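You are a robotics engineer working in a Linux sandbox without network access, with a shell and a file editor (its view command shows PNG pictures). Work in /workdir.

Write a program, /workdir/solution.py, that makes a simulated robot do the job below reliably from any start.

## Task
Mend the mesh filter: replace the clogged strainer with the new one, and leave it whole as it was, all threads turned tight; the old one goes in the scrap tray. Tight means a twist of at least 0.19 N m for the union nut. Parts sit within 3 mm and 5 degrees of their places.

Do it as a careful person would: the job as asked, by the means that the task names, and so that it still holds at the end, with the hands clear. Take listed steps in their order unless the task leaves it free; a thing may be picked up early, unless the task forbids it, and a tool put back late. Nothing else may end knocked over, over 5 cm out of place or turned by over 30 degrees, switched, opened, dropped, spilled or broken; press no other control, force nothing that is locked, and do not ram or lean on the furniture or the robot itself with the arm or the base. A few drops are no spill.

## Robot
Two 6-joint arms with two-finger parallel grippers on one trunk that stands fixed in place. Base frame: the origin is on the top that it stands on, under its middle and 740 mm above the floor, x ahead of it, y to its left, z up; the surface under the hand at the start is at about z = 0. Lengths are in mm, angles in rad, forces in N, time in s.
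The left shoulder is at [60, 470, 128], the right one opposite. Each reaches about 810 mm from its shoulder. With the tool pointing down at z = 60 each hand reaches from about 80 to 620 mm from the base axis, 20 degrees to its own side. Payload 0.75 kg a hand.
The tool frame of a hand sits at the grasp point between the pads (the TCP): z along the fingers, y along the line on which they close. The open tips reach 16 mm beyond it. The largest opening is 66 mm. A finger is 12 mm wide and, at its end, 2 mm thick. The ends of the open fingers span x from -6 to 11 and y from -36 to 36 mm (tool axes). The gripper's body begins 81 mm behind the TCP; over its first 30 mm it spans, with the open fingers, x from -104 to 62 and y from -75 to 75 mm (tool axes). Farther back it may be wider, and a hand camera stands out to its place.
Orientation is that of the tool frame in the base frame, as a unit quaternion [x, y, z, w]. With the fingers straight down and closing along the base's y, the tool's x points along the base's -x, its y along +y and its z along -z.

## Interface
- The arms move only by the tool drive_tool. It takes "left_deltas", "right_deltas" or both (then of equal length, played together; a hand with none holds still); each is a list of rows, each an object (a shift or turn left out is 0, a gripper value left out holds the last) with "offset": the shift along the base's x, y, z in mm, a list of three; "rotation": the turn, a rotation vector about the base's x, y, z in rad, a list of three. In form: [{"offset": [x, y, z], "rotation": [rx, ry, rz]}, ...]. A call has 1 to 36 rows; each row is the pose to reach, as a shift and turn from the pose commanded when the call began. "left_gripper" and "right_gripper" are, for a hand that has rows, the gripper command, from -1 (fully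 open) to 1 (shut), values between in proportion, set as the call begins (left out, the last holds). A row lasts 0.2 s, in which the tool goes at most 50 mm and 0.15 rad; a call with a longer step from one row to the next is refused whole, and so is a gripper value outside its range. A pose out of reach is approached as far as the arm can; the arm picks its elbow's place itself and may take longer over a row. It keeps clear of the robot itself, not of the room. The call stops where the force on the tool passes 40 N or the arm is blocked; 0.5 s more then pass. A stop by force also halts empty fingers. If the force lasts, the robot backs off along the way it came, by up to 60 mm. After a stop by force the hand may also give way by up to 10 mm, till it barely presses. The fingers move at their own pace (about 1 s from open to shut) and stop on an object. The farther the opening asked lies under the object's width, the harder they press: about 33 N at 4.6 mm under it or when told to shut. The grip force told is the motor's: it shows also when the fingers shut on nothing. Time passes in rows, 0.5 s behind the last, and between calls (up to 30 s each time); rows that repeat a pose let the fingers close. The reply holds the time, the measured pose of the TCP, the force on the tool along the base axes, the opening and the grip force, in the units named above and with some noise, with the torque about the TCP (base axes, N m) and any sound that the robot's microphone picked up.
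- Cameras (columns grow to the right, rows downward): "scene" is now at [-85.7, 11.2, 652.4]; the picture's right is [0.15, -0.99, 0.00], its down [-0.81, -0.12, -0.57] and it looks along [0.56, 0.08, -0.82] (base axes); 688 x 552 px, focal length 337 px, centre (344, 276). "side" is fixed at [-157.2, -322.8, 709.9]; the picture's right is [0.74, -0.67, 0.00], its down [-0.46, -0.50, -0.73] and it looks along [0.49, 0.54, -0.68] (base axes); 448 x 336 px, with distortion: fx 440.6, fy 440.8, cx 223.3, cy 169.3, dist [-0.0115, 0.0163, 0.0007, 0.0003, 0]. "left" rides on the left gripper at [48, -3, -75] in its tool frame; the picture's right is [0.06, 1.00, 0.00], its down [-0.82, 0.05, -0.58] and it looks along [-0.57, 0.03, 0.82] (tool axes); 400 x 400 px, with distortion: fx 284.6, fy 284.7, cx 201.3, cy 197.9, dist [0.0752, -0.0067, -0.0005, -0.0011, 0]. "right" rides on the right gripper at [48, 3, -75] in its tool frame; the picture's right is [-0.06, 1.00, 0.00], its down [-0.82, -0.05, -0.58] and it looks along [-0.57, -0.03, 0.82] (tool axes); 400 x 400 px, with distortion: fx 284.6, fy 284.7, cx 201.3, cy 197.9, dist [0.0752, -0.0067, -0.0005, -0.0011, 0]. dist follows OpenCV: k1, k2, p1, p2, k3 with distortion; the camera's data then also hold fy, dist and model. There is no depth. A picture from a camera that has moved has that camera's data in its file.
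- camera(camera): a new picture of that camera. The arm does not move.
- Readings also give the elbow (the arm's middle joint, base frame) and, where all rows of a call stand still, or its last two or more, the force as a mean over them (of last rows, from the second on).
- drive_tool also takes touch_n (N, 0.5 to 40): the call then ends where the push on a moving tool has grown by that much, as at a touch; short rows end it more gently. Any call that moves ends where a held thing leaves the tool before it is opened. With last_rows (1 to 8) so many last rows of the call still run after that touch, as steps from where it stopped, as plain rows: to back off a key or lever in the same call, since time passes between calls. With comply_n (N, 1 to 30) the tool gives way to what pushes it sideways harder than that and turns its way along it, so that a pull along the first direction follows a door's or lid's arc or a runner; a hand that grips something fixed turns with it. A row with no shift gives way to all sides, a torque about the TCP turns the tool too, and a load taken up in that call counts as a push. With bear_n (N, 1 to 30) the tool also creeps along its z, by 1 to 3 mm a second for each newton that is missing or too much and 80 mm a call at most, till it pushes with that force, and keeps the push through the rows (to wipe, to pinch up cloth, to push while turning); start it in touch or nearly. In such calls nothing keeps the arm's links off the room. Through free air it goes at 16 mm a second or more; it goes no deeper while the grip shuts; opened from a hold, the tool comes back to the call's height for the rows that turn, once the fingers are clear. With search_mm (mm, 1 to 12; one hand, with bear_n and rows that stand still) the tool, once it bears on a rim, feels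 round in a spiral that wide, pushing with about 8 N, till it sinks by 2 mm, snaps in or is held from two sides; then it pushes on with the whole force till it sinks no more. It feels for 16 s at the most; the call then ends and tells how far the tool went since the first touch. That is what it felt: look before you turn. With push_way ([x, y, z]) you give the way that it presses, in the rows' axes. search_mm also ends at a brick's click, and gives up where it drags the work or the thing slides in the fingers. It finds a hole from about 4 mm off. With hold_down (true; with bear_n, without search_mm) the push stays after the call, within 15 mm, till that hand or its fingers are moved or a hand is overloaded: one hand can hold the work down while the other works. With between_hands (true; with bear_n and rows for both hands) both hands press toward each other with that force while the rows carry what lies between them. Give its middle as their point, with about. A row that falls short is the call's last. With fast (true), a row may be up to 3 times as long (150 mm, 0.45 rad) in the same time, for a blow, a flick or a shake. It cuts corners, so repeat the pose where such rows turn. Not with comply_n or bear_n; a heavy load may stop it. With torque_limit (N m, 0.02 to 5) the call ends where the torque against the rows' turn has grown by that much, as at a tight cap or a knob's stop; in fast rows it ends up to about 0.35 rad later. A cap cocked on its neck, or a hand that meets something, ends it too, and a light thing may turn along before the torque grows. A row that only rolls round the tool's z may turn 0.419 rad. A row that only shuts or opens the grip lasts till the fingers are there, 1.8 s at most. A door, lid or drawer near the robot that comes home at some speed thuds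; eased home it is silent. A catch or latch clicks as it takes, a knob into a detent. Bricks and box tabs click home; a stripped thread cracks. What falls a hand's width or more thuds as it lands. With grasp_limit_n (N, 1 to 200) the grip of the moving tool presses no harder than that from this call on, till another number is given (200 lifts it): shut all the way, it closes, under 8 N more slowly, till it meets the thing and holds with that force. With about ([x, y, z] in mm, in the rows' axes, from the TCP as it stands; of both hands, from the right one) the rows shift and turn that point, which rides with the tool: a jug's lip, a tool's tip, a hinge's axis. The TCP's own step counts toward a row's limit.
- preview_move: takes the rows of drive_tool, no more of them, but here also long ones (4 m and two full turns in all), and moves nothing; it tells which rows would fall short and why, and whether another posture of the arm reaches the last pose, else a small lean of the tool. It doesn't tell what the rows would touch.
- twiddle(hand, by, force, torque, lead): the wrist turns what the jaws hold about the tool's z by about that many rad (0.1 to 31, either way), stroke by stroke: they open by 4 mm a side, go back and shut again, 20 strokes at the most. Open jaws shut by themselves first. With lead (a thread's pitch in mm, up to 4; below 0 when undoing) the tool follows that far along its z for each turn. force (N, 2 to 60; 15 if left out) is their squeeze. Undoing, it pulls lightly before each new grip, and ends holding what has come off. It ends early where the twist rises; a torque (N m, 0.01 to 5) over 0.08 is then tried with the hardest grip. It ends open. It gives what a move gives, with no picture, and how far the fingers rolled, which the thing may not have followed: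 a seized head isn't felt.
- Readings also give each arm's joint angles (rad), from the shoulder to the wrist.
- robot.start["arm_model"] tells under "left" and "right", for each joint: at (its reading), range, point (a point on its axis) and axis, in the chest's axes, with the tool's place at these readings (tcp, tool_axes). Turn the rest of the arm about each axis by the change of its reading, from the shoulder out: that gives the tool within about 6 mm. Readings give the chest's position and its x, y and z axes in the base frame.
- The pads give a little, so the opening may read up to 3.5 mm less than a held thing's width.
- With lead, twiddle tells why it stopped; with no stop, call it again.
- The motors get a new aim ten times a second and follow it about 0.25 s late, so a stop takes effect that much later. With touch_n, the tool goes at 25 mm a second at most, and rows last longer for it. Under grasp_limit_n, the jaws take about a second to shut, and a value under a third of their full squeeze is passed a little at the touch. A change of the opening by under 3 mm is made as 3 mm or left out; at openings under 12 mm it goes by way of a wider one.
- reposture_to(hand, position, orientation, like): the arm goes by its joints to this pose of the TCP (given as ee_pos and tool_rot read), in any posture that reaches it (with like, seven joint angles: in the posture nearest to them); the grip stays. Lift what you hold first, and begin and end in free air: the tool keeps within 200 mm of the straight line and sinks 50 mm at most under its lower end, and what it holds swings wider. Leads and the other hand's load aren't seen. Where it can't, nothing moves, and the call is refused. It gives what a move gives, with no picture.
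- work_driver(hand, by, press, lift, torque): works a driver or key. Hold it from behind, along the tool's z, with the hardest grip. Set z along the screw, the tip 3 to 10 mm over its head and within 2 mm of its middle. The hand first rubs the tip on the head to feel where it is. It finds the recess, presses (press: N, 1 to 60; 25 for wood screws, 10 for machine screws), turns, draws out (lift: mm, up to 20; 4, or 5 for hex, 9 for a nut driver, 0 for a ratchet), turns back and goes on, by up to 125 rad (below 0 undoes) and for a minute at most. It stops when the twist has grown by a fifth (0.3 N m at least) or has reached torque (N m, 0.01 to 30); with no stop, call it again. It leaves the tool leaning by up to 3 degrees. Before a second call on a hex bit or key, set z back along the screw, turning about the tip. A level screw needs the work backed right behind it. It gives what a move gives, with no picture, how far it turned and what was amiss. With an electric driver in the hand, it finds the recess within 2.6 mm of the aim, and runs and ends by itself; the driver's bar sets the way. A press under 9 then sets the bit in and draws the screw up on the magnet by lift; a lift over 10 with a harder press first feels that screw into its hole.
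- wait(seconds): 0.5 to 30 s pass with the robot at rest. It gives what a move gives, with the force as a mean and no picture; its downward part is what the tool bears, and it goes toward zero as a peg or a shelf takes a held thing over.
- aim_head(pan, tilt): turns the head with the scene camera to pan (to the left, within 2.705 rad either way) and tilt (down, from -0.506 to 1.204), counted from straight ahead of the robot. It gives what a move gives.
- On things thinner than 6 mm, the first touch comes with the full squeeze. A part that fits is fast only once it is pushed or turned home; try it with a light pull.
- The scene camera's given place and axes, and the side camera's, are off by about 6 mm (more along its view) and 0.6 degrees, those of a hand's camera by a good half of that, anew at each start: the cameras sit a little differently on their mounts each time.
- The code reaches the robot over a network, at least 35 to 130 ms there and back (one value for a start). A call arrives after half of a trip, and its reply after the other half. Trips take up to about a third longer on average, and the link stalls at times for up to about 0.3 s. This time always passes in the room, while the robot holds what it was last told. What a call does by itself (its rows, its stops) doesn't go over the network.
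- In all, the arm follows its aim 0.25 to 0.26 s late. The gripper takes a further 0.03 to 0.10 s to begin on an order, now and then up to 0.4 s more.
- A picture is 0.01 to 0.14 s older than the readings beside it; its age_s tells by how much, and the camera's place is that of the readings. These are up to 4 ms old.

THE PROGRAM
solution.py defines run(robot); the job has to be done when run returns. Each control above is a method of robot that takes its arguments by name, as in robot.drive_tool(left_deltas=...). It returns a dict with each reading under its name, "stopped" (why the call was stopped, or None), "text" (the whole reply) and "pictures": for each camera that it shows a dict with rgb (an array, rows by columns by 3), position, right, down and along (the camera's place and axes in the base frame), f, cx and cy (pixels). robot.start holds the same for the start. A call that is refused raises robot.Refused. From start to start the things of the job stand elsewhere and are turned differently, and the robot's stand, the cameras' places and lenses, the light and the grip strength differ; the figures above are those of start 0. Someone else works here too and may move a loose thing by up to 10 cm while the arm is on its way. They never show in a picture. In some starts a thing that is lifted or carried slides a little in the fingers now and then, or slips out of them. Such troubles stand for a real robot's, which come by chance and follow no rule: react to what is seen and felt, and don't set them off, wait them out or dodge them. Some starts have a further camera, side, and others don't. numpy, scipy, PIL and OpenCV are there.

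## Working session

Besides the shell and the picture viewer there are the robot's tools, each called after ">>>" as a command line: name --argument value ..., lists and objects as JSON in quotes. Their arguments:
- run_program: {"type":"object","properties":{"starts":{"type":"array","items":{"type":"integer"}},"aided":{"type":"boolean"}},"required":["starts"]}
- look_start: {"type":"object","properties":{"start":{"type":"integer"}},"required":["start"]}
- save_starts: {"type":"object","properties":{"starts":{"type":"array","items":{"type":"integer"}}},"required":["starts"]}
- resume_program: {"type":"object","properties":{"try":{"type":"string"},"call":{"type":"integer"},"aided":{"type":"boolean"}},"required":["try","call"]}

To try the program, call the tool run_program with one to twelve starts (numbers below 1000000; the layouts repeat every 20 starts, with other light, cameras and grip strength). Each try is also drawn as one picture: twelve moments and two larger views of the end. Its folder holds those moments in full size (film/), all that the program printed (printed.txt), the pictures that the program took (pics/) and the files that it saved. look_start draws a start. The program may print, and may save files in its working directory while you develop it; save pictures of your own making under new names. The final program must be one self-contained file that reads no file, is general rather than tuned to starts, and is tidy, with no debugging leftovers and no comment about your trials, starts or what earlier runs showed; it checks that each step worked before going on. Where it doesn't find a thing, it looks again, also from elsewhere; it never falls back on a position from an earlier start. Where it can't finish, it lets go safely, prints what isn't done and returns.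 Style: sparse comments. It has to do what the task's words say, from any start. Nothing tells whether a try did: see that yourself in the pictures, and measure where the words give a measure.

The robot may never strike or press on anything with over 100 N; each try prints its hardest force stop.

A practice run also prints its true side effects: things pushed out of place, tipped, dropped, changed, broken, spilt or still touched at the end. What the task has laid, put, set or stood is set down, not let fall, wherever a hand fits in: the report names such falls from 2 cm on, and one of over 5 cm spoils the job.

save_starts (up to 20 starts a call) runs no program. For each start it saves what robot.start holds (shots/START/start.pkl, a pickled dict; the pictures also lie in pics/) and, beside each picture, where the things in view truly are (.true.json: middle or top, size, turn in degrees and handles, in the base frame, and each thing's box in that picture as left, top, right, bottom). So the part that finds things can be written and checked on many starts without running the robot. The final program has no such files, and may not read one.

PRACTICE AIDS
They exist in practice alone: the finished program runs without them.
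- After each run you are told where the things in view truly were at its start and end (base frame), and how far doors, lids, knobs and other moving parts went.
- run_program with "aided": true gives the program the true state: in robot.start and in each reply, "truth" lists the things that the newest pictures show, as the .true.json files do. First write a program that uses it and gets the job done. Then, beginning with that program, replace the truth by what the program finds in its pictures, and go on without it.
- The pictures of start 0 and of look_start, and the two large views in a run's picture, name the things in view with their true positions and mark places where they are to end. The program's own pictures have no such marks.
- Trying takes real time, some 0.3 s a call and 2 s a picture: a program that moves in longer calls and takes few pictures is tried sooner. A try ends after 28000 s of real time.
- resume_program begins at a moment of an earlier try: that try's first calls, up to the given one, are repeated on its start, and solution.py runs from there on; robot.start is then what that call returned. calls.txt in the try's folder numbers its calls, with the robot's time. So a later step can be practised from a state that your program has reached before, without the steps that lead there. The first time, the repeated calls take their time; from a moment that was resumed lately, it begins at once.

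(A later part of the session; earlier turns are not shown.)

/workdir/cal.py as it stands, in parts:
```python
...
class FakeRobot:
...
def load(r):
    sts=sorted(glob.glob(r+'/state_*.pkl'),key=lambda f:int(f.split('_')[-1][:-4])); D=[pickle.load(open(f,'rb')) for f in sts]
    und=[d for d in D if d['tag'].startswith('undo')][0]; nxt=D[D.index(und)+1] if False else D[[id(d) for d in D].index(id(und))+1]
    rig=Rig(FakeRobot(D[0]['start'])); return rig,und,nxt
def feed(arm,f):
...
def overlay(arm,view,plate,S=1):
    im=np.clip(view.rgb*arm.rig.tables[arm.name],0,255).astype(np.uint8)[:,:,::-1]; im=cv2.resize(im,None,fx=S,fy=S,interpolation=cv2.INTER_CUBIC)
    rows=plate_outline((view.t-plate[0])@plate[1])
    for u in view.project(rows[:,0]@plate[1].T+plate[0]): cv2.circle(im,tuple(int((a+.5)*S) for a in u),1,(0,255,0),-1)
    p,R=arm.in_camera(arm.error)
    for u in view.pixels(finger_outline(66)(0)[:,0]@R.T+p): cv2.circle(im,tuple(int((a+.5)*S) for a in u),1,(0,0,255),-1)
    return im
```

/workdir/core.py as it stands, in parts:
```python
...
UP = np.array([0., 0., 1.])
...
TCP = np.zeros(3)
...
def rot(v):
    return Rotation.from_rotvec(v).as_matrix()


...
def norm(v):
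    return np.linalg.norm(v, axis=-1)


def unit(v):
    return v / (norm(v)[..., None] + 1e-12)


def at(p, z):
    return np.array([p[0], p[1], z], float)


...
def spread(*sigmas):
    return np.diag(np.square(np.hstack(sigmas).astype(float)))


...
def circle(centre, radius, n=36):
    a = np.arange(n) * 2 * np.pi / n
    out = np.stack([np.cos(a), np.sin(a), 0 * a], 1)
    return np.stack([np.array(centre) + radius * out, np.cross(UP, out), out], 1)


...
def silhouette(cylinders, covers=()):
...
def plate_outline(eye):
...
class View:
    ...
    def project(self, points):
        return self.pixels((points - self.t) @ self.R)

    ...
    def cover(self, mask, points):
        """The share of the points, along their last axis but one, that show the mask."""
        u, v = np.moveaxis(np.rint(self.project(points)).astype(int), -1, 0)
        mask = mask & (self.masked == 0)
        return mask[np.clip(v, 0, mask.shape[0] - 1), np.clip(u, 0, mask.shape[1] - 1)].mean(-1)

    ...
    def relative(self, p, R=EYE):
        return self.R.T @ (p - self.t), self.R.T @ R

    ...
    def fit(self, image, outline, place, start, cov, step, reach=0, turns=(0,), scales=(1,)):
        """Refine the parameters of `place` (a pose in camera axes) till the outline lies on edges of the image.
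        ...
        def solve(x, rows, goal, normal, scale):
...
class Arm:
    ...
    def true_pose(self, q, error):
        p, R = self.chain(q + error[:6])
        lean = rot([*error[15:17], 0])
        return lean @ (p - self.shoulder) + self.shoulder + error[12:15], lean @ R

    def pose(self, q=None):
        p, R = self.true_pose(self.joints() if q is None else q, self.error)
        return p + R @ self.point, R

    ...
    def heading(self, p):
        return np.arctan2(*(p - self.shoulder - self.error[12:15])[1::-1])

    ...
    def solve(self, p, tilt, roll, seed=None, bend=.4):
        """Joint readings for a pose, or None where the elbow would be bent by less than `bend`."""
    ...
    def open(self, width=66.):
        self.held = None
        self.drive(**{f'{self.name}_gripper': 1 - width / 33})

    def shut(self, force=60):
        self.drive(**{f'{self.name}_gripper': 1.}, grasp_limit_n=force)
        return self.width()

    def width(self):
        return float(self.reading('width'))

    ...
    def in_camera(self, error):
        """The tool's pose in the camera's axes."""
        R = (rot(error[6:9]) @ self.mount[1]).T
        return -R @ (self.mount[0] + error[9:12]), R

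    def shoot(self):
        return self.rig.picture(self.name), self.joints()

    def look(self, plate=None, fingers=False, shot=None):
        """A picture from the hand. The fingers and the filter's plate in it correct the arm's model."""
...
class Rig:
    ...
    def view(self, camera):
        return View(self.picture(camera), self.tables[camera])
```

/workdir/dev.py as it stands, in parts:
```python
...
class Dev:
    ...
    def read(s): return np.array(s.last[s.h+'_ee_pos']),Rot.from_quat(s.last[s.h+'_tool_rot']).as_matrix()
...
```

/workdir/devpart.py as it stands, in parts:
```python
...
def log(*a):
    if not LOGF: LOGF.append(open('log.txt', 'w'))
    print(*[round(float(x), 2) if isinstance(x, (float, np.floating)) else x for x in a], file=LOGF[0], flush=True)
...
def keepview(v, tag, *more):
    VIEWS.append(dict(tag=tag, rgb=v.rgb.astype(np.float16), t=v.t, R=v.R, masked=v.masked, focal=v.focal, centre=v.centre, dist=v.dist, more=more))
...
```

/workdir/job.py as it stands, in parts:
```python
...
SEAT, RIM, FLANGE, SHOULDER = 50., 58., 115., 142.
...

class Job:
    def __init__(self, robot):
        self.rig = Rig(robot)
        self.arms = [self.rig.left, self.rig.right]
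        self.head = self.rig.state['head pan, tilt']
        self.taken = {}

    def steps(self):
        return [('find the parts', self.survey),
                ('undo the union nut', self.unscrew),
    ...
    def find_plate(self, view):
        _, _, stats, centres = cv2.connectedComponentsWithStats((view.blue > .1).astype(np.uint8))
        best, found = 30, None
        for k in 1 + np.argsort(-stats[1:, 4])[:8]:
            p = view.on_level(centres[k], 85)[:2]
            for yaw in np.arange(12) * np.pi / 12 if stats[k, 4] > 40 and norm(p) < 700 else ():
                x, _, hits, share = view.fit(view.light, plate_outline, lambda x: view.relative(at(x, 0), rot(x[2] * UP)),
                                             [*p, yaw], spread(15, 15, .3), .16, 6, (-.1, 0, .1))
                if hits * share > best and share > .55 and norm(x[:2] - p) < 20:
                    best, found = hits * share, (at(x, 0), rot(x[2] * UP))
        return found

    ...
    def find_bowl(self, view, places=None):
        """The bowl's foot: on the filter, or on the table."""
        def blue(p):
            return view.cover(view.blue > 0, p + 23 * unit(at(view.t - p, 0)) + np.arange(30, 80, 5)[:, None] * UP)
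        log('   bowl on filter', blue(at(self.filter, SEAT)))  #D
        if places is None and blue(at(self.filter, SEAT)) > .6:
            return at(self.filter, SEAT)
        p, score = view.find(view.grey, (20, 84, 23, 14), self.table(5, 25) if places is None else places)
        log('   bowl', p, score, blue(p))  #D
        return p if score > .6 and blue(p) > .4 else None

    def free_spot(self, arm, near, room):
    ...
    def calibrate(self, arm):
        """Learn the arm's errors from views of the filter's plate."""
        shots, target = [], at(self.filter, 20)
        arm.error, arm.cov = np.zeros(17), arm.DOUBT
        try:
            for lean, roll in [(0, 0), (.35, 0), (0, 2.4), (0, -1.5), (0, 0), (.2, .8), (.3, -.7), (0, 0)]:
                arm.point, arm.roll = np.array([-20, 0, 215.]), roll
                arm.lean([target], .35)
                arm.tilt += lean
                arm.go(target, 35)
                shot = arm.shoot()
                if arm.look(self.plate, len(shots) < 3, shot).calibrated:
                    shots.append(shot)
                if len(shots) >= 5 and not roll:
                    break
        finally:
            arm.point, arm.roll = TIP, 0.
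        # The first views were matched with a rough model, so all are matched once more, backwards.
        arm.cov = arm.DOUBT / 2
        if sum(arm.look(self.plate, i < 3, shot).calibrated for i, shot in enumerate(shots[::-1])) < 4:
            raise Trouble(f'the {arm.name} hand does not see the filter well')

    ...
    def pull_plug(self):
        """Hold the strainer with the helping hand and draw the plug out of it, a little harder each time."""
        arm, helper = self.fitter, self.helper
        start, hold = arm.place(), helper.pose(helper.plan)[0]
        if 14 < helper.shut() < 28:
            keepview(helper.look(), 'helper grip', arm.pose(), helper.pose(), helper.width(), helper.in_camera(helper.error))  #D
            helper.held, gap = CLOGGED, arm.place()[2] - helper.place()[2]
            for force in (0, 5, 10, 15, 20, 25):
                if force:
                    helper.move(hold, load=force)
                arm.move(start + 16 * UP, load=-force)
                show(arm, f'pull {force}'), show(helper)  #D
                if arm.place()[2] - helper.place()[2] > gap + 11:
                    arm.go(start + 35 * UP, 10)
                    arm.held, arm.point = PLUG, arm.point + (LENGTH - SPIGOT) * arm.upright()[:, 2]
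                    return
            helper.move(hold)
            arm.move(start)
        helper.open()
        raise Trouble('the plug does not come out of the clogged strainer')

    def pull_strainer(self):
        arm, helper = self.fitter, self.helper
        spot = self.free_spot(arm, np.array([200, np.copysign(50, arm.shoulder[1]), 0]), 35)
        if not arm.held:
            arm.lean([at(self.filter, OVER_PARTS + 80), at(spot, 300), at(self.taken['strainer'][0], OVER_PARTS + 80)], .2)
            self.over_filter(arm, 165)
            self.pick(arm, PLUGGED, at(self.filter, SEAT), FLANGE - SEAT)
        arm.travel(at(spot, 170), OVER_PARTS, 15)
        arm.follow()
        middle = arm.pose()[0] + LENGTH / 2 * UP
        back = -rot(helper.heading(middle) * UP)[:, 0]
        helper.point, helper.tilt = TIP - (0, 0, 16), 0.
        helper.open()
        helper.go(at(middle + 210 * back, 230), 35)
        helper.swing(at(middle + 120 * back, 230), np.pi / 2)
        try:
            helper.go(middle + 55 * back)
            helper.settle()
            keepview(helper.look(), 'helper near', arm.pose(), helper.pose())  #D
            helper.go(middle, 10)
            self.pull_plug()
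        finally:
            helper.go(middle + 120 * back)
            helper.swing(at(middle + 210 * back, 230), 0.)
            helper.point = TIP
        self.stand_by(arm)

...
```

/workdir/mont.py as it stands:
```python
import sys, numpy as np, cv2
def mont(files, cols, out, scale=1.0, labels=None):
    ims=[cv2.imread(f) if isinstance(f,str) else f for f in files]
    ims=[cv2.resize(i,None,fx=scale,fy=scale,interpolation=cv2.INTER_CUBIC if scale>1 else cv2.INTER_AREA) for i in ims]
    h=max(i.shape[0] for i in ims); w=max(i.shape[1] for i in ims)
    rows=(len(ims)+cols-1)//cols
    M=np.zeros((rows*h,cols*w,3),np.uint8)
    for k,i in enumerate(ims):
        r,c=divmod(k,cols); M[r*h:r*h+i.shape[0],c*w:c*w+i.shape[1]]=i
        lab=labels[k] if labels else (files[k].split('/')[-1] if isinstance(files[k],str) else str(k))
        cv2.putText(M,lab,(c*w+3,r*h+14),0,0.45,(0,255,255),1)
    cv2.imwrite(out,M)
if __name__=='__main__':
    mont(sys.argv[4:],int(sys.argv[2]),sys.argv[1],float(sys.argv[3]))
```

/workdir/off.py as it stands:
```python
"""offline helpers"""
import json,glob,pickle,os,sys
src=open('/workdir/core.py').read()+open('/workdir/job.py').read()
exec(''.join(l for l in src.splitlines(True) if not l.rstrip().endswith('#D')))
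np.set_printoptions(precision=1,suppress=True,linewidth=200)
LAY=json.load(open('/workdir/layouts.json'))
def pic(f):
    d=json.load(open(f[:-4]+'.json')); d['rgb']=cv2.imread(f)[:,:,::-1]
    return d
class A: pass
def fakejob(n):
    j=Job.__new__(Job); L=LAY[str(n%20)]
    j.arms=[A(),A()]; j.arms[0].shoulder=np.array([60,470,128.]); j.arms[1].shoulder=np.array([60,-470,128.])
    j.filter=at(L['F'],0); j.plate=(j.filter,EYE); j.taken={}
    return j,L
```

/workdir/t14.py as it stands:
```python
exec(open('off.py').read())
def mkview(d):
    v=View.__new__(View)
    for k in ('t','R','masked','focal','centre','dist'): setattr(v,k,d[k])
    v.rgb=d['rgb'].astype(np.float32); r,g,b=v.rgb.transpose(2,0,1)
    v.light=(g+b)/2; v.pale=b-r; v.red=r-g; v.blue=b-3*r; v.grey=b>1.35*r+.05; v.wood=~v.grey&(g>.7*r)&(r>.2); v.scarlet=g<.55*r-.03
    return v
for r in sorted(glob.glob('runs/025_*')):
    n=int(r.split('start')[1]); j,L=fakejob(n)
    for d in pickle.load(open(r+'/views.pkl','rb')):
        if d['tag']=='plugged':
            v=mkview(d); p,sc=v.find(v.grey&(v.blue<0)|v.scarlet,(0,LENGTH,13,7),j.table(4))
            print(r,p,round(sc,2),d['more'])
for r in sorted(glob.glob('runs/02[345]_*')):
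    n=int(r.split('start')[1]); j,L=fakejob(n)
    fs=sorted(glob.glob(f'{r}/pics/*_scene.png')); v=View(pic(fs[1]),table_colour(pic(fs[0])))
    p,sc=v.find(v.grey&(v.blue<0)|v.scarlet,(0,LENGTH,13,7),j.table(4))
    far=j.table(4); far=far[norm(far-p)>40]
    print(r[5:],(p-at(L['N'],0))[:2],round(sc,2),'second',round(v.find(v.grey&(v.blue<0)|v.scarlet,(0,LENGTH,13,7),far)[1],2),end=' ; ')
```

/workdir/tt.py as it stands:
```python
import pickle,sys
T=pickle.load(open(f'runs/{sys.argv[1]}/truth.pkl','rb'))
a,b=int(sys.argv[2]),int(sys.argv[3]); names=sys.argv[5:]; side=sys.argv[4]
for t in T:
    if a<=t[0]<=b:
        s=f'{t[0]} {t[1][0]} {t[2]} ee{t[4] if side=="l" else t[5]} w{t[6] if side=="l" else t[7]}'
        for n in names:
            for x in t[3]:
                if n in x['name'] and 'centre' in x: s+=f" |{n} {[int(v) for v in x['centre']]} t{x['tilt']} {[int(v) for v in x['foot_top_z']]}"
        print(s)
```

```bash
cd /workdir && python3 - <<'EOF'
def sub(f,a,b):
    s=open(f).read(); assert s.count(a)==1,(a,s.count(a)); open(f,'w').write(s.replace(a,b))
sub('job.py',"""                if hits * share > best and share > .55 and norm(x[:2] - p) < 20:
""","""                if hits * share > best and share > .55 and norm(x[:2] - p) < 20 and sleeve_shows(view, at(x, SEAT)) > .75:
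""")
sub('job.py',"""        def blue(p):
            return view.cover(view.blue > 0, p + 23 * unit(at(view.t - p, 0)) + np.arange(30, 80, 5)[:, None] * UP)
        log('   bowl on filter', blue(at(self.filter, SEAT)))  #D
        if places is None and blue(at(self.filter, SEAT)) > .6:
""","""        log('   bowl on filter', sleeve_shows(view, at(self.filter, SEAT)))  #D
        if places is None and sleeve_shows(view, at(self.filter, SEAT)) > .75:
""")
sub('job.py',"""        log('   bowl', p, score, blue(p))  #D
        return p if score > .6 and blue(p) > .4 else None
""","""        log('   bowl', p, score, sleeve_shows(view, p))  #D
        return p if score > .6 and sleeve_shows(view, p) > .4 else None
""")
sub('job.py',"""class Job:
""","""def sleeve_shows(view, foot):
    \"\"\"How much of the sleeve's front is blue where it should be over a bowl's foot.\"\"\"
    front = 23 * unit(at(view.t - foot, 0)) @ rot(np.outer((-.7, 0, .7), UP))
    return view.cover(view.blue > 0, (foot + front[:, None] + np.arange(30, 80, 5)[:, None] * UP).reshape(-1, 3))


class Job:
""")
EOF
cat > t21.py <<'EOF'
exec(open('t14.py').read().split('for r in')[0])
from mont import mont
ims=[];lab=[]
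for r in sorted(glob.glob('runs/027_*'))[:7]:
    for d in pickle.load(open(r+'/views.pkl','rb')):
        if d['tag'].startswith('helper'):
            v=mkview(d); im=np.clip(v.rgb*(120,85,55),0,255).astype(np.uint8)[:,:,::-1].copy(); foot=d['more'][0][0]
            rows=silhouette([(0,62,13),(62,65,13.6)])(v.t-foot)
            for u in v.project(rows[:,0]+foot): cv2.circle(im,tuple(int(round(a)) for a in u),1,(0,255,0),-1)
            ims.append(im); lab.append(r[14:]+(' w%.1f'%d['more'][2] if len(d['more'])>2 else ''))
mont(ims,4,'v/a.png',.85,lab)
EOF
python3 t21.py
```

```text
(no output)
```

View /workdir/v/a.png

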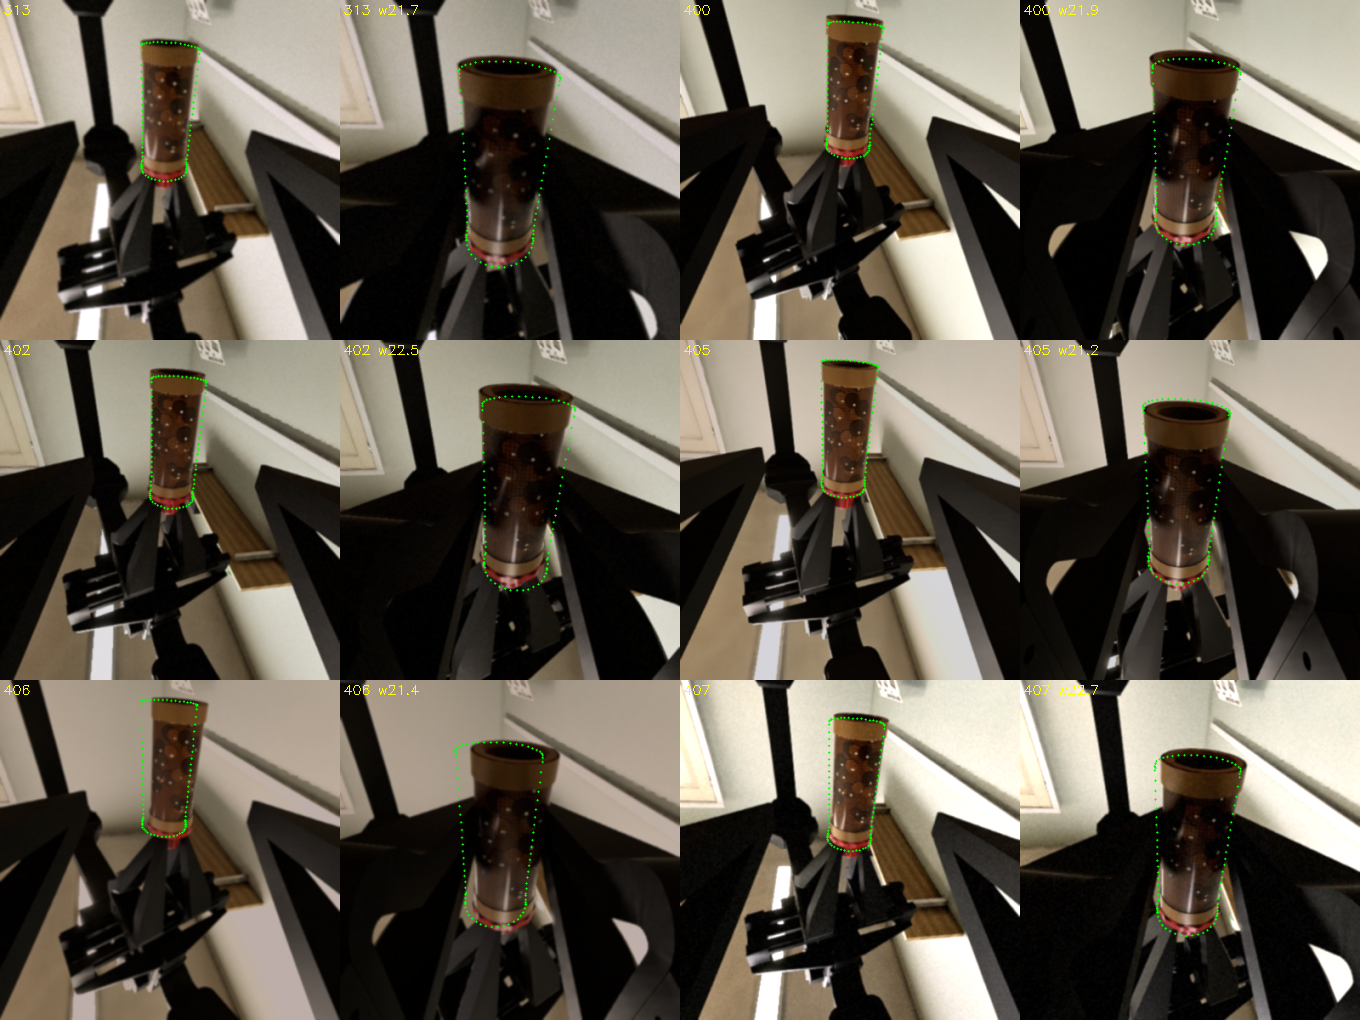

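```bash
cd /workdir && python3 tt.py 026_start313 137 140 l clog; python3 tt.py 026_start313 153 156 l clog;python3 tt.py 026_start313 169 172 l clog; echo; grep -n "pull\| l \[" runs/027_start313/log.txt | head -8 | cut -c1-150; python3 tt.py 027_start313 116 128 l clog | grep " d "; cat > t22.py <<'EOF'
exec(open('off.py').read())
for r in sorted(glob.glob('runs/027_*')):
    for d in pickle.load(open(r+'/views.pkl','rb')):
        if d['tag'].startswith('helper'):
            (foot,Rf),(p,R)=d['more'][:2]
            print(r[14:] if 'near' in d['tag'] else '', 'strainer middle in helper axes', (foot+31*UP-p)@R, 'tool z',R[2]*57.3, d['more'][2:3],end='\n' if 'grip' in d['tag'] else ' ')
EOF
python3 t22.py
```

```text
137 d 248.3 ee[114.3, -20.1, 193.7] w66.1 |clog [138, -52, 204] t1 [172, 235]
138 d 250.4 ee[121.7, -74.5, 196.0] w66.1 |clog [138, -52, 204] t1 [173, 235]
139 d 251.8 ee[126.6, -74.8, 195.4] w17.9 |clog [136, -52, 204] t1 [173, 235]
140 d 253.2 ee[122.7, -75.5, 195.8] w66.1 |clog [137, -52, 204] t1 [173, 235]
153 d 277.1 ee[114.1, -21.8, 198.8] w66.1 |clog [138, -52, 207] t1 [176, 239]
154 d 279.1 ee[121.6, -75.7, 197.9] w66.1 |clog [138, -52, 208] t1 [176, 239]
155 d 280.5 ee[127.6, -75.8, 196.5] w17.5 |clog [136, -51, 208] t1 [177, 239]
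156 d 281.9 ee[120.9, -77.1, 196.3] w65.7 |clog [138, -52, 208] t1 [177, 239]
169 d 305.7 ee[117.5, -17.5, 196.1] w65.7 |clog [139, -49, 205] t1 [174, 236]
170 d 307.7 ee[121.9, -72.7, 196.5] w65.7 |clog [139, -48, 205] t1 [174, 236]
171 d 309.1 ee[128.1, -72.5, 196.0] w17.5 |clog [137, -48, 205] t1 [174, 236]
172 d 310.5 ee[123.1, -73.3, 195.7] w65.7 |clog [138, -48, 205] t1 [174, 236]

55:===== take out the clogged strainer and pull its plug call 91 time 168.6 real 225
65:128 pull 0 r [142.35 -54.58 176.48] tilt [-0.03  0.  ] F [ -1.7 -11.9 -15.9] Tz -0.04 w 12.5
66:128  l [142.58 -54.72 204.93] tilt [ 0.01 -0.  ] F [-0.8  3.1  5.7] Tz 0.05 w 21.7
67:130 pull 5 r [142.64 -54.34 177.57] tilt [-0.03 -0.  ] F [  0.7  -3.3 -13.3] Tz 0.04 w 12.5
68:130  l [143.2  -54.31 205.78] tilt [0.01 0.01] F [ 0.5 -1.5  8. ] Tz 0.02 w 21.7
69:132 pull 10 r [142.06 -46.58 192.94] tilt [0.03 0.  ] F [ 1.1  4.  -0.3] Tz 0.01 w 12.5
70:132  l [142.35 -50.43 180.41] tilt [-0.07  0.01] F [-0.4  0.4  1.9] Tz 0.04 w 21.7
75:144 press 3 l [267.15 163.91   4.75] tilt [ 0. -0.] F [-0.6  1.1  7.1] Tz 0.03 w 21.7
117 d 205.7 ee[324.3, 410.0, 257.6] w66.1 |clog [138, -49, 200] t1 [169, 231]
118 d 209.1 ee[116.8, 159.5, 225.3] w66.1 |clog [138, -48, 200] t1 [169, 231]
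119 d 213.7 ee[116.7, 64.8, 228.8] w66.1 |clog [138, -48, 200] t1 [169, 231]
120 d 215.1 ee[116.6, 4.7, 194.6] w66.1 |clog [138, -48, 200] t1 [169, 231]
121 d 217.8 ee[120.2, 0.7, 194.0] w66.1 |clog [138, -48, 200] t1 [169, 231]
122 d 220.5 ee[117.3, 3.2, 204.3] w66.1 |clog [138, -48, 200] t1 [169, 231]
123 d 223.2 ee[116.8, 1.7, 193.5] w66.1 |clog [138, -48, 200] t1 [169, 231]
125 d 225.3 ee[125.1, -51.6, 195.7] w66.1 |clog [138, -48, 200] t1 [169, 231]
126 d 226.9 ee[125.4, -52.0, 195.0] w21.7 |clog [138, -48, 200] t1 [169, 231]
128 d 228.8 ee[125.3, -54.6, 202.6] w21.7 |clog [138, -50, 208] t2 [176, 239]
313 strainer middle in helper axes [-4.9  0.4 53.2] tool z [-57.3  -0.1  -0.7] ()  strainer middle in helper axes [-2.6  0.  -0.8] tool z [-57.3  -0.1  -0.3] (21.7,)
400 strainer middle in helper axes [-1.3  1.1 56.3] tool z [-57.3   0.2   0.3] ()  strainer middle in helper axes [-6.5  1.   0.3] tool z [-57.3   0.2  -0.5] (21.9,)
402 strainer middle in helper axes [-4.3  0.5 58. ] tool z [-57.3   0.   -0.4] ()  strainer middle in helper axes [-2.6  1.5  0.3] tool z [-57.3   0.4  -0. ] (22.5,)
405 strainer middle in helper axes [ 1.3 -0.2 54.6] tool z [-57.3  -0.1   0.5] ()  strainer middle in helper axes [-5.2 -0.2 -0.7] tool z [-57.3  -0.   -0.9] (21.2,)
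406 strainer middle in helper axes [ 1.4 -2.  57.9] tool z [-57.3   0.1   0.2] ()  strainer middle in helper axes [-5.9 -4.2  1.4] tool z [-57.3   0.3  -0.4] (21.4,)
407 strainer middle in helper axes [-2.2 -0.9 56.8] tool z [-57.3   0.2  -0.1] ()  strainer middle in helper axes [-5.8 -1.6  2.5] tool z [-57.3   0.4  -0.4] (22.7,)
408 strainer middle in helper axes [-1.5 -0.3 53. ] tool z [-57.3   0.    0. ] ()  strainer middle in helper axes [-4.   0.4 -1.2] tool z [-57.3   0.2  -0.2] (21.1,)
410 strainer middle in helper axes [-1.5 -2.2 55.6] tool z [-57.3   0.2  -0.1] ()  strainer middle in helper axes [-2.7 -0.3  2.4] tool z [-57.3   0.   -0.1] (23.4,)
411 strainer middle in helper axes [ 0.3 -1.  56. ] tool z [-57.3  -0.1   0.1] ()  strainer middle in helper axes [-4.9 -0.9  0.7] tool z [-57.3   0.3  -0.7] (23.2,)
417 strainer middle in helper axes [-2.2 -0.1 53.3] tool z [-57.3  -0.1   0. ] ()  strainer middle in helper axes [-1.6 -2.  -1.7] tool z [-57.3   0.   -0.4] (20.7,)
418 strainer middle in helper axes [-0.4  0.3 56.2] tool z [-57.3  -0.   -0.3] ()  strainer middle in helper axes [-2.3 -2.4  2.4] tool z [-57.3   0.8  -0.3] (21.1,)
```

```bash
cd /workdir && grep "fingers\|plate " runs/026_start313/log.txt | head -8 | tr '\n' ';'; echo; cat > t23.py <<'EOF'
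exec(open('cal.py').read())
from multiprocessing import Pool
def fitstats(arm,shots,plate):
    out=[]
    for sh in shots:
        v=arm.look(None,False,sh); rows=plate_outline((v.t-plate[0])@plate[1])
        x,_,hits,share=v.fit(v.light,plate_outline,lambda x:v.relative(plate[0]+x,plate[1]),np.zeros(3),spread(.3,.3,.3),.16); out.append(round(100*share))
    return out
def one(a):
    r,name=a
    sts=sorted(glob.glob(r+'/state_*.pkl'),key=lambda f:int(f.split('_')[-1][:-4])); D=[pickle.load(open(f,'rb')) for f in sts[:2]]
    if not D[1]['tag'].startswith('undo'): return None
    rig=Rig(FakeRobot(D[0]['start'])); und=D[1]; arm=getattr(rig,name); plate=und['job']['plate']
    files=sorted(glob.glob(f'{r}/pics/*_{arm.name}.png'))[1:6]; shots=[]
    for i,f in enumerate(files):
        feed(arm,f); shots.append(arm.shoot()); arm.look(plate,i<3,shots[-1])
    arm.point=TCP; P=np.array([200,-50*np.sign(arm.shoulder[1]),200.])
    q=arm.solve(P,np.pi/2,0,np.array([arm.heading(P)*arm.axes[0,2],.2,1.3,0,-.7,0])); res=[]; s1=fitstats(arm,shots,plate); last=P
    for order in (-1,-1,1):
        arm.cov=arm.DOUBT/2
        for i,sh in enumerate(shots[::order]): arm.look(plate,i<3,sh)
        p=arm.true_pose(q,arm.error)[0]; res.append(p-last); last=p
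        if len(res)==1: s2=fitstats(arm,shots,plate)
    return r,name,res,s1,s2
if __name__=='__main__':
    R=[x for x in Pool(2).map(one,[(r,n) for r in sorted(glob.glob('runs/02[567]_*')) for n in ('left','right')]) if x]
    for r,n,res,s1,s2 in R:
        if max(norm(np.array(res)))>2 or min(s2)<72: print(r[5:].ljust(16),n[0],*res,s1,s2)
    print(len(R),np.median([norm(np.array(x[2])) for x in R],0))
EOF
OMP_NUM_THREADS=1 python3 t23.py
```

```text
   fingers 52 0.73;   plate 92 0.9 [8.68 2.06 7.38];   fingers 40 0.56;   plate 77 0.79 [-13.13   6.17  -0.88];   fingers 52 0.73;   plate 101 0.93 [-0.56 -1.49 -0.59];   plate 90 0.87 [ 0.19 -1.12  0.31];   plate 93 0.93 [ 0.4  -0.19 -0.17];
025_start318703  l [ 2.5 -6.5 -0.8] [ 0.1 -0.4  0. ] [-0.1  0.2  0.3] [94, 81, 96, 95, 93] [96, 85, 94, 95, 94]
026_start303     r [ 3.5 10.4 -0.5] [ 0.8 -0.2  0.8] [ 0.1 -0.2  0.5] [91, 64, 97, 95, 91] [95, 83, 95, 95, 94]
026_start313     l [ -2.8 -13.2  -3.1] [ 0.4 -2.1 -0.5] [ 0.3 -0.4  0.3] [89, 79, 93, 87, 93] [97, 86, 94, 95, 98]
026_start316     l [0.4 9.2 2.1] [-0.4  0.1 -0. ] [ 0.1 -0.1 -0.3] [80, 77, 93, 91, 80] [90, 87, 92, 97, 93]
027_start406     r [ 1.4 13.7 -3.2] [ 0.3  1.  -0.3] [0.1 0.1 0.5] [81, 70, 95, 96, 80] [92, 84, 95, 96, 93]
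027_start418     r [ 0.2 15.8 -3.2] [ 0.3  1.2 -0.3] [0.3 0.2 0.3] [93, 71, 96, 88, 82] [92, 85, 95, 96, 94]
70 [0.5 0.2 0.4]
```

```bash
cd /workdir && grep -h "fingers" runs/02[567]_*/log.txt | awk '{print int($3*10)/10}' | sort | uniq -c | tr '\n' ';'; cat > t24.py <<'EOF'
exec(open('cal.py').read())
from mont import mont
ims=[]
for r,name in (('runs/026_start313','left'),('runs/027_start418','right')):
    sts=sorted(glob.glob(r+'/state_*.pkl'),key=lambda f:int(f.split('_')[-1][:-4])); D=[pickle.load(open(f,'rb')) for f in sts[:2]]
    rig=Rig(FakeRobot(D[0]['start'])); arm=getattr(rig,name); plate=D[1]['job']['plate']; shots=[]
    for i,f in enumerate(sorted(glob.glob(f'{r}/pics/*_{arm.name}.png'))[1:6]):
        feed(arm,f); shots.append(arm.shoot()); arm.look(plate,i<3,shots[-1])
    print(arm.error[6:12]*[1e3,1e3,1e3,1,1,1])
    for _ in range(2):
        arm.cov=arm.DOUBT/2
        for i,sh in enumerate(shots[::-1]): arm.look(plate,i<3,sh)
        print(arm.error[6:12]*[1e3,1e3,1e3,1,1,1])
    for i in (0,3): ims.append(overlay(arm,arm.look(None,False,shots[i]),plate,2)[:620])
mont(ims,2,'v/a.png',.85)
EOF
python3 t24.py
```

```text
      2 0;      1 0.4;      2 0.5;      9 0.6;     25 0.7;     70 0.8;    122 0.9;     10 1;[-1.9 -2.1 -3.3  1.1  1.7  6.1]
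[-3.9 -5.5 -3.2  1.5  1.7  5.8]
[-3.9 -5.2 -3.1  1.5  1.7  5.8]
[-3.7 -6.1 -2.2 10.6  0.9 -6.8]
[-1.8 -5.5 -3.  10.5  1.  -6.9]
[-1.7 -5.3 -3.4 10.5  1.  -6.9]
```

View /workdir/v/a.png

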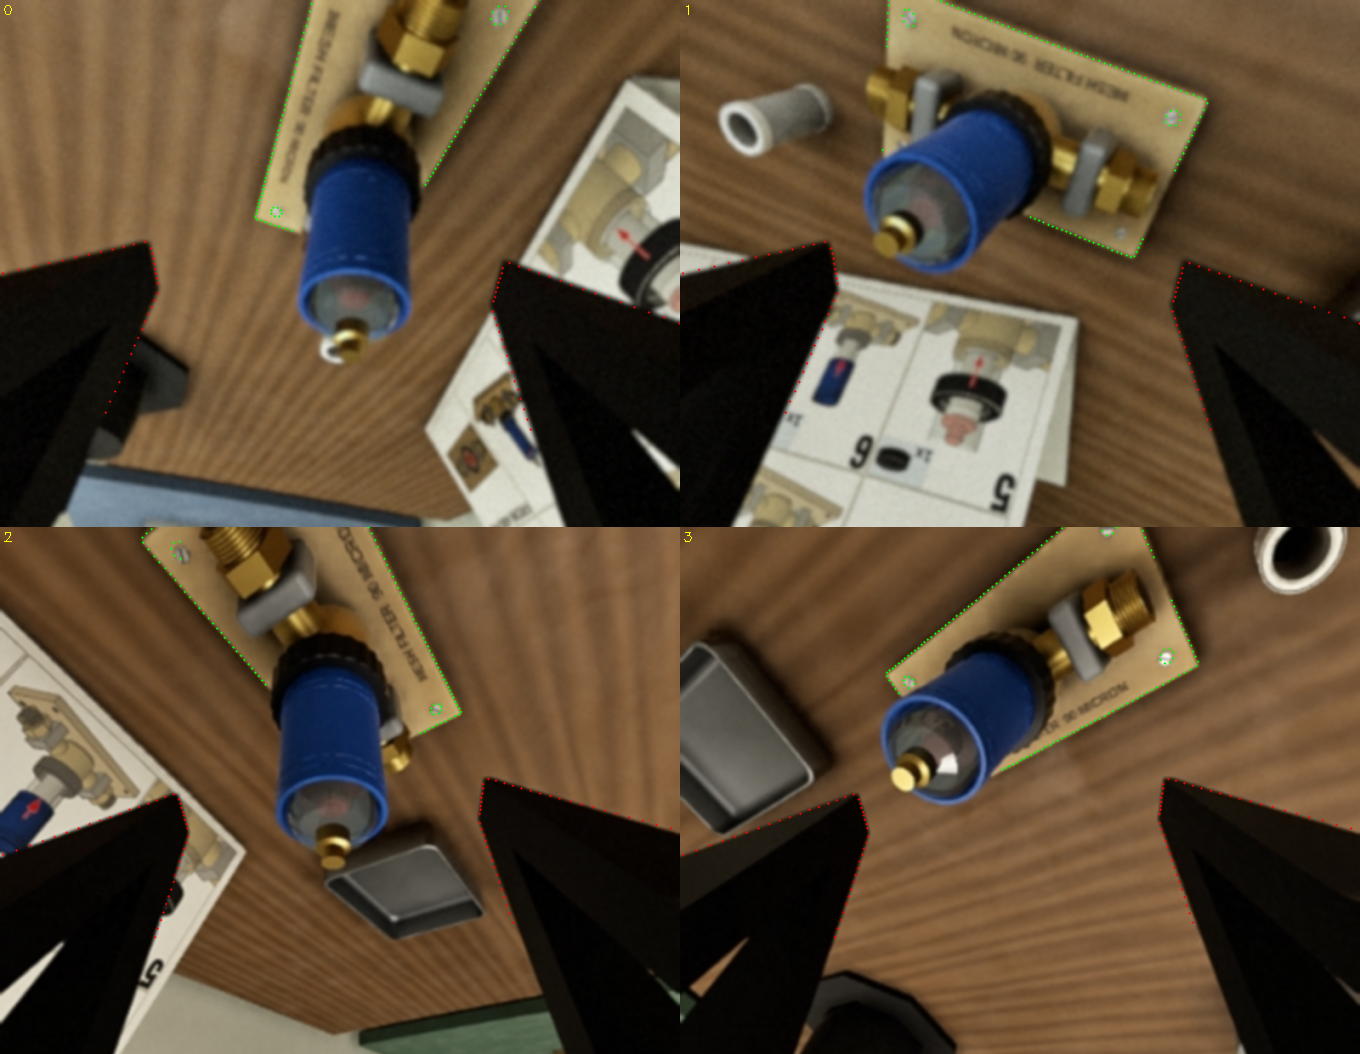

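```bash
cd /workdir && python3 - <<'EOF'
def sub(f,a,b):
    s=open(f).read(); assert s.count(a)==1,(a,s.count(a)); open(f,'w').write(s.replace(a,b))
sub('job.py',"""        # The first views were matched with a rough model, so all are matched once more, backwards.
        arm.cov = arm.DOUBT / 2
        if sum(arm.look(self.plate, i < 3, shot).calibrated for i, shot in enumerate(shots[::-1])) < 4:
""","""        # The first views were matched with a rough model, so all are matched again, backwards.
        for _ in range(2):
            arm.cov = arm.DOUBT / 2
            good = sum(arm.look(self.plate, i < 3, shot).calibrated for i, shot in enumerate(shots[::-1]))
        if good < 4:
""")
sub('job.py',"if 14 < helper.shut() < 28:","if 16 < helper.shut() < 28:")
sub('job.py',"""            keepview(helper.look(), 'helper grip', arm.pose(), helper.pose(), helper.width(), helper.in_camera(helper.error))  #D
""","")
sub('job.py',"""            keepview(helper.look(), 'helper near', arm.pose(), helper.pose())  #D
""","")
EOF
for r in runs/02[67]_*; do echo $r $(sed -n '/===== seat the/,/===== put the bowl/p' $r/log.txt | grep "true swirl" | tail -1 | cut -c23-) $(grep -c "strainer \[" $r/log.txt); done; sed -n '/===== plug the/,/===== put the bowl/p' runs/027_start411/log.txt | grep -v rehearse| cut -c1-150
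```

```text
runs/026_start204 [330.0, 0.0, 117.0] yaw -89.0 tilt 0 [104.0, 129.0] 12
runs/026_start211 [330.0, 50.0, 117.0] yaw -86.0 tilt 0 [104.0, 129.0] 12
runs/026_start218 [330.0, 50.0, 117.0] yaw -88.0 tilt 0 [104.0, 129.0] 12
runs/026_start303 [280.0, -150.0, 117.0] yaw -89.0 tilt 0 [104.0, 129.0] 15
runs/026_start305 [230.0, -100.0, 117.0] yaw -87.0 tilt 1 [104.0, 129.0] 12
runs/026_start309 [279.0, -150.0, 117.0] yaw -90.0 tilt 0 [104.0, 129.0] 12
runs/026_start312 [180.0, -1.0, 117.0] yaw -90.0 tilt 1 [104.0, 129.0] 13
runs/026_start313 12
runs/026_start314 [230.0, -51.0, 117.0] yaw -89.0 tilt 0 [104.0, 129.0] 12
runs/026_start315 [230.0, -100.0, 117.0] yaw -89.0 tilt 0 [104.0, 129.0] 12
runs/026_start316 [330.0, -101.0, 117.0] yaw -92.0 tilt 0 [104.0, 129.0] 12
runs/026_start319 [280.0, -101.0, 117.0] yaw -89.0 tilt 0 [104.0, 129.0] 14
runs/027_start313 [230.0, -101.0, 117.0] yaw -87.0 tilt 0 [104.0, 129.0] 18
runs/027_start400 [330.0, 0.0, 117.0] yaw -86.0 tilt 0 [104.0, 129.0] 17
runs/027_start401 16
runs/027_start402 [330.0, 0.0, 117.0] yaw -86.0 tilt 0 [104.0, 129.0] 18
runs/027_start405 [230.0, -100.0, 117.0] yaw -89.0 tilt 0 [104.0, 129.0] 17
runs/027_start406 [330.0, -50.0, 117.0] yaw -89.0 tilt 0 [104.0, 129.0] 24
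runs/027_start407 [229.0, -1.0, 117.0] yaw -89.0 tilt 0 [104.0, 129.0] 18
runs/027_start408 [280.0, -151.0, 117.0] yaw -91.0 tilt 0 [104.0, 129.0] 18
runs/027_start410 [329.0, -51.0, 117.0] yaw -90.0 tilt 0 [104.0, 129.0] 17
runs/027_start411 [330.0, 50.0, 117.0] yaw -82.0 tilt 0 [104.0, 129.0] 17
runs/027_start417 [180.0, -101.0, 117.0] yaw -94.0 tilt 0 [104.0, 129.0] 18
runs/027_start418 [330.0, 50.0, 117.0] yaw -86.0 tilt 0 [104.0, 129.0] 18
===== plug the new strainer call 154 time 268.8 real 282
   strainer [ 422.87 -206.94    0.  ] 1.0
search new strainer [ 422.87 -206.94    0.  ]
   strainer [ 420.87 -205.94    0.  ] 1.0
   outline new strainer [ 419.7  -206.63   -0.  ] moved [-1.17 -0.69 -0.  ] 82 0.92
   outline new strainer [ 419.32 -206.41   -0.  ] moved [-0.38  0.22 -0.  ] 51 0.82
165 follow plug foot [ 0.34  0.02 -0.04] tilt [-0. -0.] 28 0.88 w 12.5
174 feel [0. 0. 0.] r [ 418.76 -206.89   59.34] tilt [-0.  0.] F [-0.5  1.2  8.9] Tz 0.02 w 12.5
175 press 6 r [ 418.36 -206.89   57.33] tilt [-0.01 -0.  ] F [0.7 1.2 8. ] Tz 0.04 w 12.5
176 press 10 r [ 416.74 -208.24   54.49] tilt [-0.02  0.  ] F [ 1.8  0.9 13.1] Tz -0.01 w 12.5
177 press 15 r [ 416.96 -207.98   52.79] tilt [-0.02  0.  ] F [ 3.6  2.6 21.1] Tz -0.05 w 12.5
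178 press 19 r [ 416.89 -207.81   52.4 ] tilt [-0.02  0.  ] F [-3.1 -3.  25.7] Tz -0.01 w 12.5
179 press 22 r [ 416.79 -207.82   52.3 ] tilt [-0.02  0.  ] F [-2.3 -0.9 27.6] Tz 0.0 w 12.5
180 press 0 r [ 419.66 -206.97   52.88] tilt [-0. -0.] F [1.7 1.6 6.2] Tz 0.01 w 12.8
===== seat the new strainer call 182 time 304.8 real 311
   outline plugged strainer [ 420.9  -205.41    0.25] moved [1.58 1.   0.25] 49 0.83
   strainer [ 424.87 -206.94    0.  ] 0.83
search plugged strainer [ 424.87 -206.94    0.  ]
   strainer [ 423.53 -204.94    0.  ] 1.0
   outline plugged strainer [ 421.22 -206.2     0.  ] moved [-2.32 -1.26  0.  ] 57 0.98
   outline plugged strainer [ 421.61 -205.7     0.  ] moved [0.4  0.51 0.  ] 51 0.89
197 touch [ 421.61 -205.7    66.94] r [ 421.57 -205.74   67.3 ] tilt [0. 0.] F [-2.1 -1.4  6. ] Tz 0.0 w 18.8
198 pinch r [ 420.86 -205.06   66.91] tilt [-0.  0.] F [-2.  -2.3  6.1] Tz -0.05 w 12.5
207 follow plugged strainer foot [ 1.44 -0.02 -1.13] tilt [0. 0.] 27 0.82 w 12.5
216 feel [0. 0. 0.] r [334.26  47.48  50.43] tilt [-0.01  0.  ] F [-0.3  0.2  3.3] Tz -0.02 w 12.5
217 press 6 r [334.13  47.98  49.12] tilt [-0.01  0.  ] F [ 2.5  5.5 10.2] Tz 0.02 w 12.5
218 press 10 r [333.86  47.75  49.01] tilt [-0.  0.] F [-1.3 -0.7 10.4] Tz 0.0 w 12.5
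219 press 16 r [333.58  46.93  49.03] tilt [-0.01  0.  ] F [ 5.7 11.7 22.3] Tz 0.01 w 12.5
220 press 0 r [334.57  47.07  49.19] tilt [-0. -0.] F [-2.7 -5.3  2.8] Tz 0.01 w 12.5
   outline plugged strainer [335.22  47.7   50.09] moved [ 0.35 -1.35  0.09] 52 0.84
      true new strainer [330.0, 50.0, 81.0] yaw -32.0 tilt 0 [50.0, 112.0]
      true swirl plug [330.0, 50.0, 117.0] yaw -82.0 tilt 0 [104.0, 129.0]
===== put the bowl back call 225 time 366.6 real 353
```

```bash
cd /workdir && ls && wc -l core.py job.py devpart.py build.py && cat devpart.py build.py
```

```text
__pycache__
an1.py
an2.py
an3.py
an4.py
build.py
cal.py
cal1.pkl
core.py
core_v1.py
core_v2.py
core_v3.py
core_v4.py
core_v5.py
dev.py
devpart.py
dv.py
geo.py
job.py
job_v2.py
job_v3.py
job_v4.py
job_v5.py
kin.py
layouts.json
lib.py
mont.py
off.py
pics
runs
shots
solution.py
solution_final_v1.py
start0
t1.py
t10.py
t11.py
t12.py
t13.py
t14.py
t15.py
t16.py
t17.py
t18.py
t19.py
t2.py
t20.py
t21.py
t22.py
t23.py
t24.py
t3.py
t4.py
t5.py
t6.py
t7.py
t8.py
t9.py
t_cal.py
trk.py
tt.py
v
vw.py
vw2.py
zoom.py
  625 core.py
  552 job.py
   52 devpart.py
   14 build.py
 1243 total
import pickle, traceback, time, os
np.set_printoptions(precision=2, suppress=True, linewidth=200)
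LOG, VIEWS, TRUTH = [], [], []
RESUME = None
FORCED = True
LOGF = []
def log(*a):
    if not LOGF: LOGF.append(open('log.txt', 'w'))
    print(*[round(float(x), 2) if isinstance(x, (float, np.floating)) else x for x in a], file=LOGF[0], flush=True)
class Spy:
    def __init__(s, robot): s.r = robot; s.start = robot.start; s.Refused = robot.Refused; s.n = 0; s.truth = robot.start.get('truth'); s.t0 = time.time()
    def __getattr__(s, k):
        f = getattr(s.r, k)
        def g(**kw):
            try: o = f(**kw)
            except s.Refused as e: log('   # refused', k, e); raise
            s.n += 1
            if 'truth' in o: s.truth = o['truth']; TRUTH.append((s.n, k, o.get('time'), o['truth'], o.get('left_ee_pos'), o.get('right_ee_pos'), o.get('left_width'), o.get('right_width')))
            t = [l for l in o['text'].split('\n') if not l.startswith(('left_', 'right_', 'time', 'chest', 'head', 'force stops so', 'stops so far')) and 'joints allow' not in l]
            if k != 'camera' and t: log('   #', s.n, k, *t)
            return o
        return g
def show(a, tag=''):
    q = a.joints()
    log(a.rig.robot.n, tag, a.name[0], a.place(), 'tilt', np.array(a.angles(q)) - (a.tilt, 0), 'F', a.reading('force'), 'Tz', a.reading('wrist_torque')[2], 'w', a.width())
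def tr(rig, *names, cam=None):
    if cam and rig.robot.truth: rig.view(cam)
    for t in rig.robot.truth or []:
        if any(n in t['name'] for n in names): log('      true', t['name'], t.get('centre'), 'yaw', t.get('yaw'), 'tilt', t.get('tilt'), t.get('foot_top_z'))
def keepview(v, tag, *more):
    VIEWS.append(dict(tag=tag, rgb=v.rgb.astype(np.float16), t=v.t, R=v.R, masked=v.masked, focal=v.focal, centre=v.centre, dist=v.dist, more=more))
def followed(a, v, x, point, hits, share):
    log(a.rig.robot.n, 'follow', a.held.name, 'foot', (point - a.point) @ a.upright(), 'tilt', np.degrees(x[3:]), hits, share, 'w', a.width())
    keepview(v, 'follow ' + a.held.name, a.rig.robot.n, a.pose(), a.point, a.tilt, a.upright(), a.rig.robot.truth)
def keep(job, tag):
    r = job.rig.robot; log('=====', tag, 'call', r.n, 'time', job.rig.state['time'], 'real %.0f' % (time.time() - r.t0))
    d = {k: (('arm', v.name) if isinstance(v, Arm) else [a.name for a in v] if k == 'arms' else v) for k, v in vars(job).items() if k != 'rig'}
    arms = {a.name: {k: v if k != 'held' or v is None else [n for n, x in globals().items() if x is v][0] for k, v in vars(a).items() if k != 'rig'} for a in job.arms}
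    pickle.dump(dict(job=d, arms=arms, tables=job.rig.tables, n=r.n, tag=tag, start={k: v for k, v in r.start.items()}), open(f'state_{r.n}.pkl', 'wb'))
def maybe_resume(job, steps, robot):
    if not RESUME: return job, steps
    d = pickle.load(open(RESUME, 'rb')); robot.n = d['n']; rig = job.rig; rig.tables = d['tables']
    for n, v in d['arms'].items():
        a = getattr(rig, n); vars(a).update(v); a.held = a.held and globals()[a.held]
    for k, v in d['job'].items():
        setattr(job, k, [getattr(rig, n) for n in v] if k == 'arms' else getattr(rig, v[1]) if isinstance(v, tuple) and isinstance(v[0], str) else v)
    rig.call('wait', seconds=.5)
    return job, steps[[s[0] for s in steps].index(d['tag']):]
def trace(job): log('TROUBLE', traceback.format_exc()[-900:]); [show(a, 'end') for a in job.arms]; tr(job.rig, '', cam='scene')
def finish(job):
    pickle.dump(VIEWS, open('views.pkl', 'wb')); pickle.dump(TRUTH, open('truth.pkl', 'wb'))
    log('===== end call', job.rig.robot.n, 'time', job.rig.state['time'], 'real %.0f' % (time.time() - job.rig.robot.t0))
"""python3 build.py dev [state.pkl] | final"""
import sys,re
src=open('/workdir/core.py').read()+open('/workdir/job.py').read()
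if sys.argv[1]=='final':
    out=''.join(l for l in src.splitlines(True) if not l.rstrip().endswith('#D'))
else:
    dev=open('/workdir/devpart.py').read()
    if len(sys.argv)>2:
        dev=dev.replace('RESUME = None',f'RESUME = {sys.argv[2]!r}')
        src=src.replace("    robot = Spy(robot)  #D\n","    robot = Spy(robot); robot.start = pickle.load(open(RESUME, 'rb'))['start']\n")
    out=src+'\n\n'+dev
    open('/workdir/lib.py','w').write(out)
open('/workdir/solution.py','w').write(out)
compile(out,'solution.py','exec')
```

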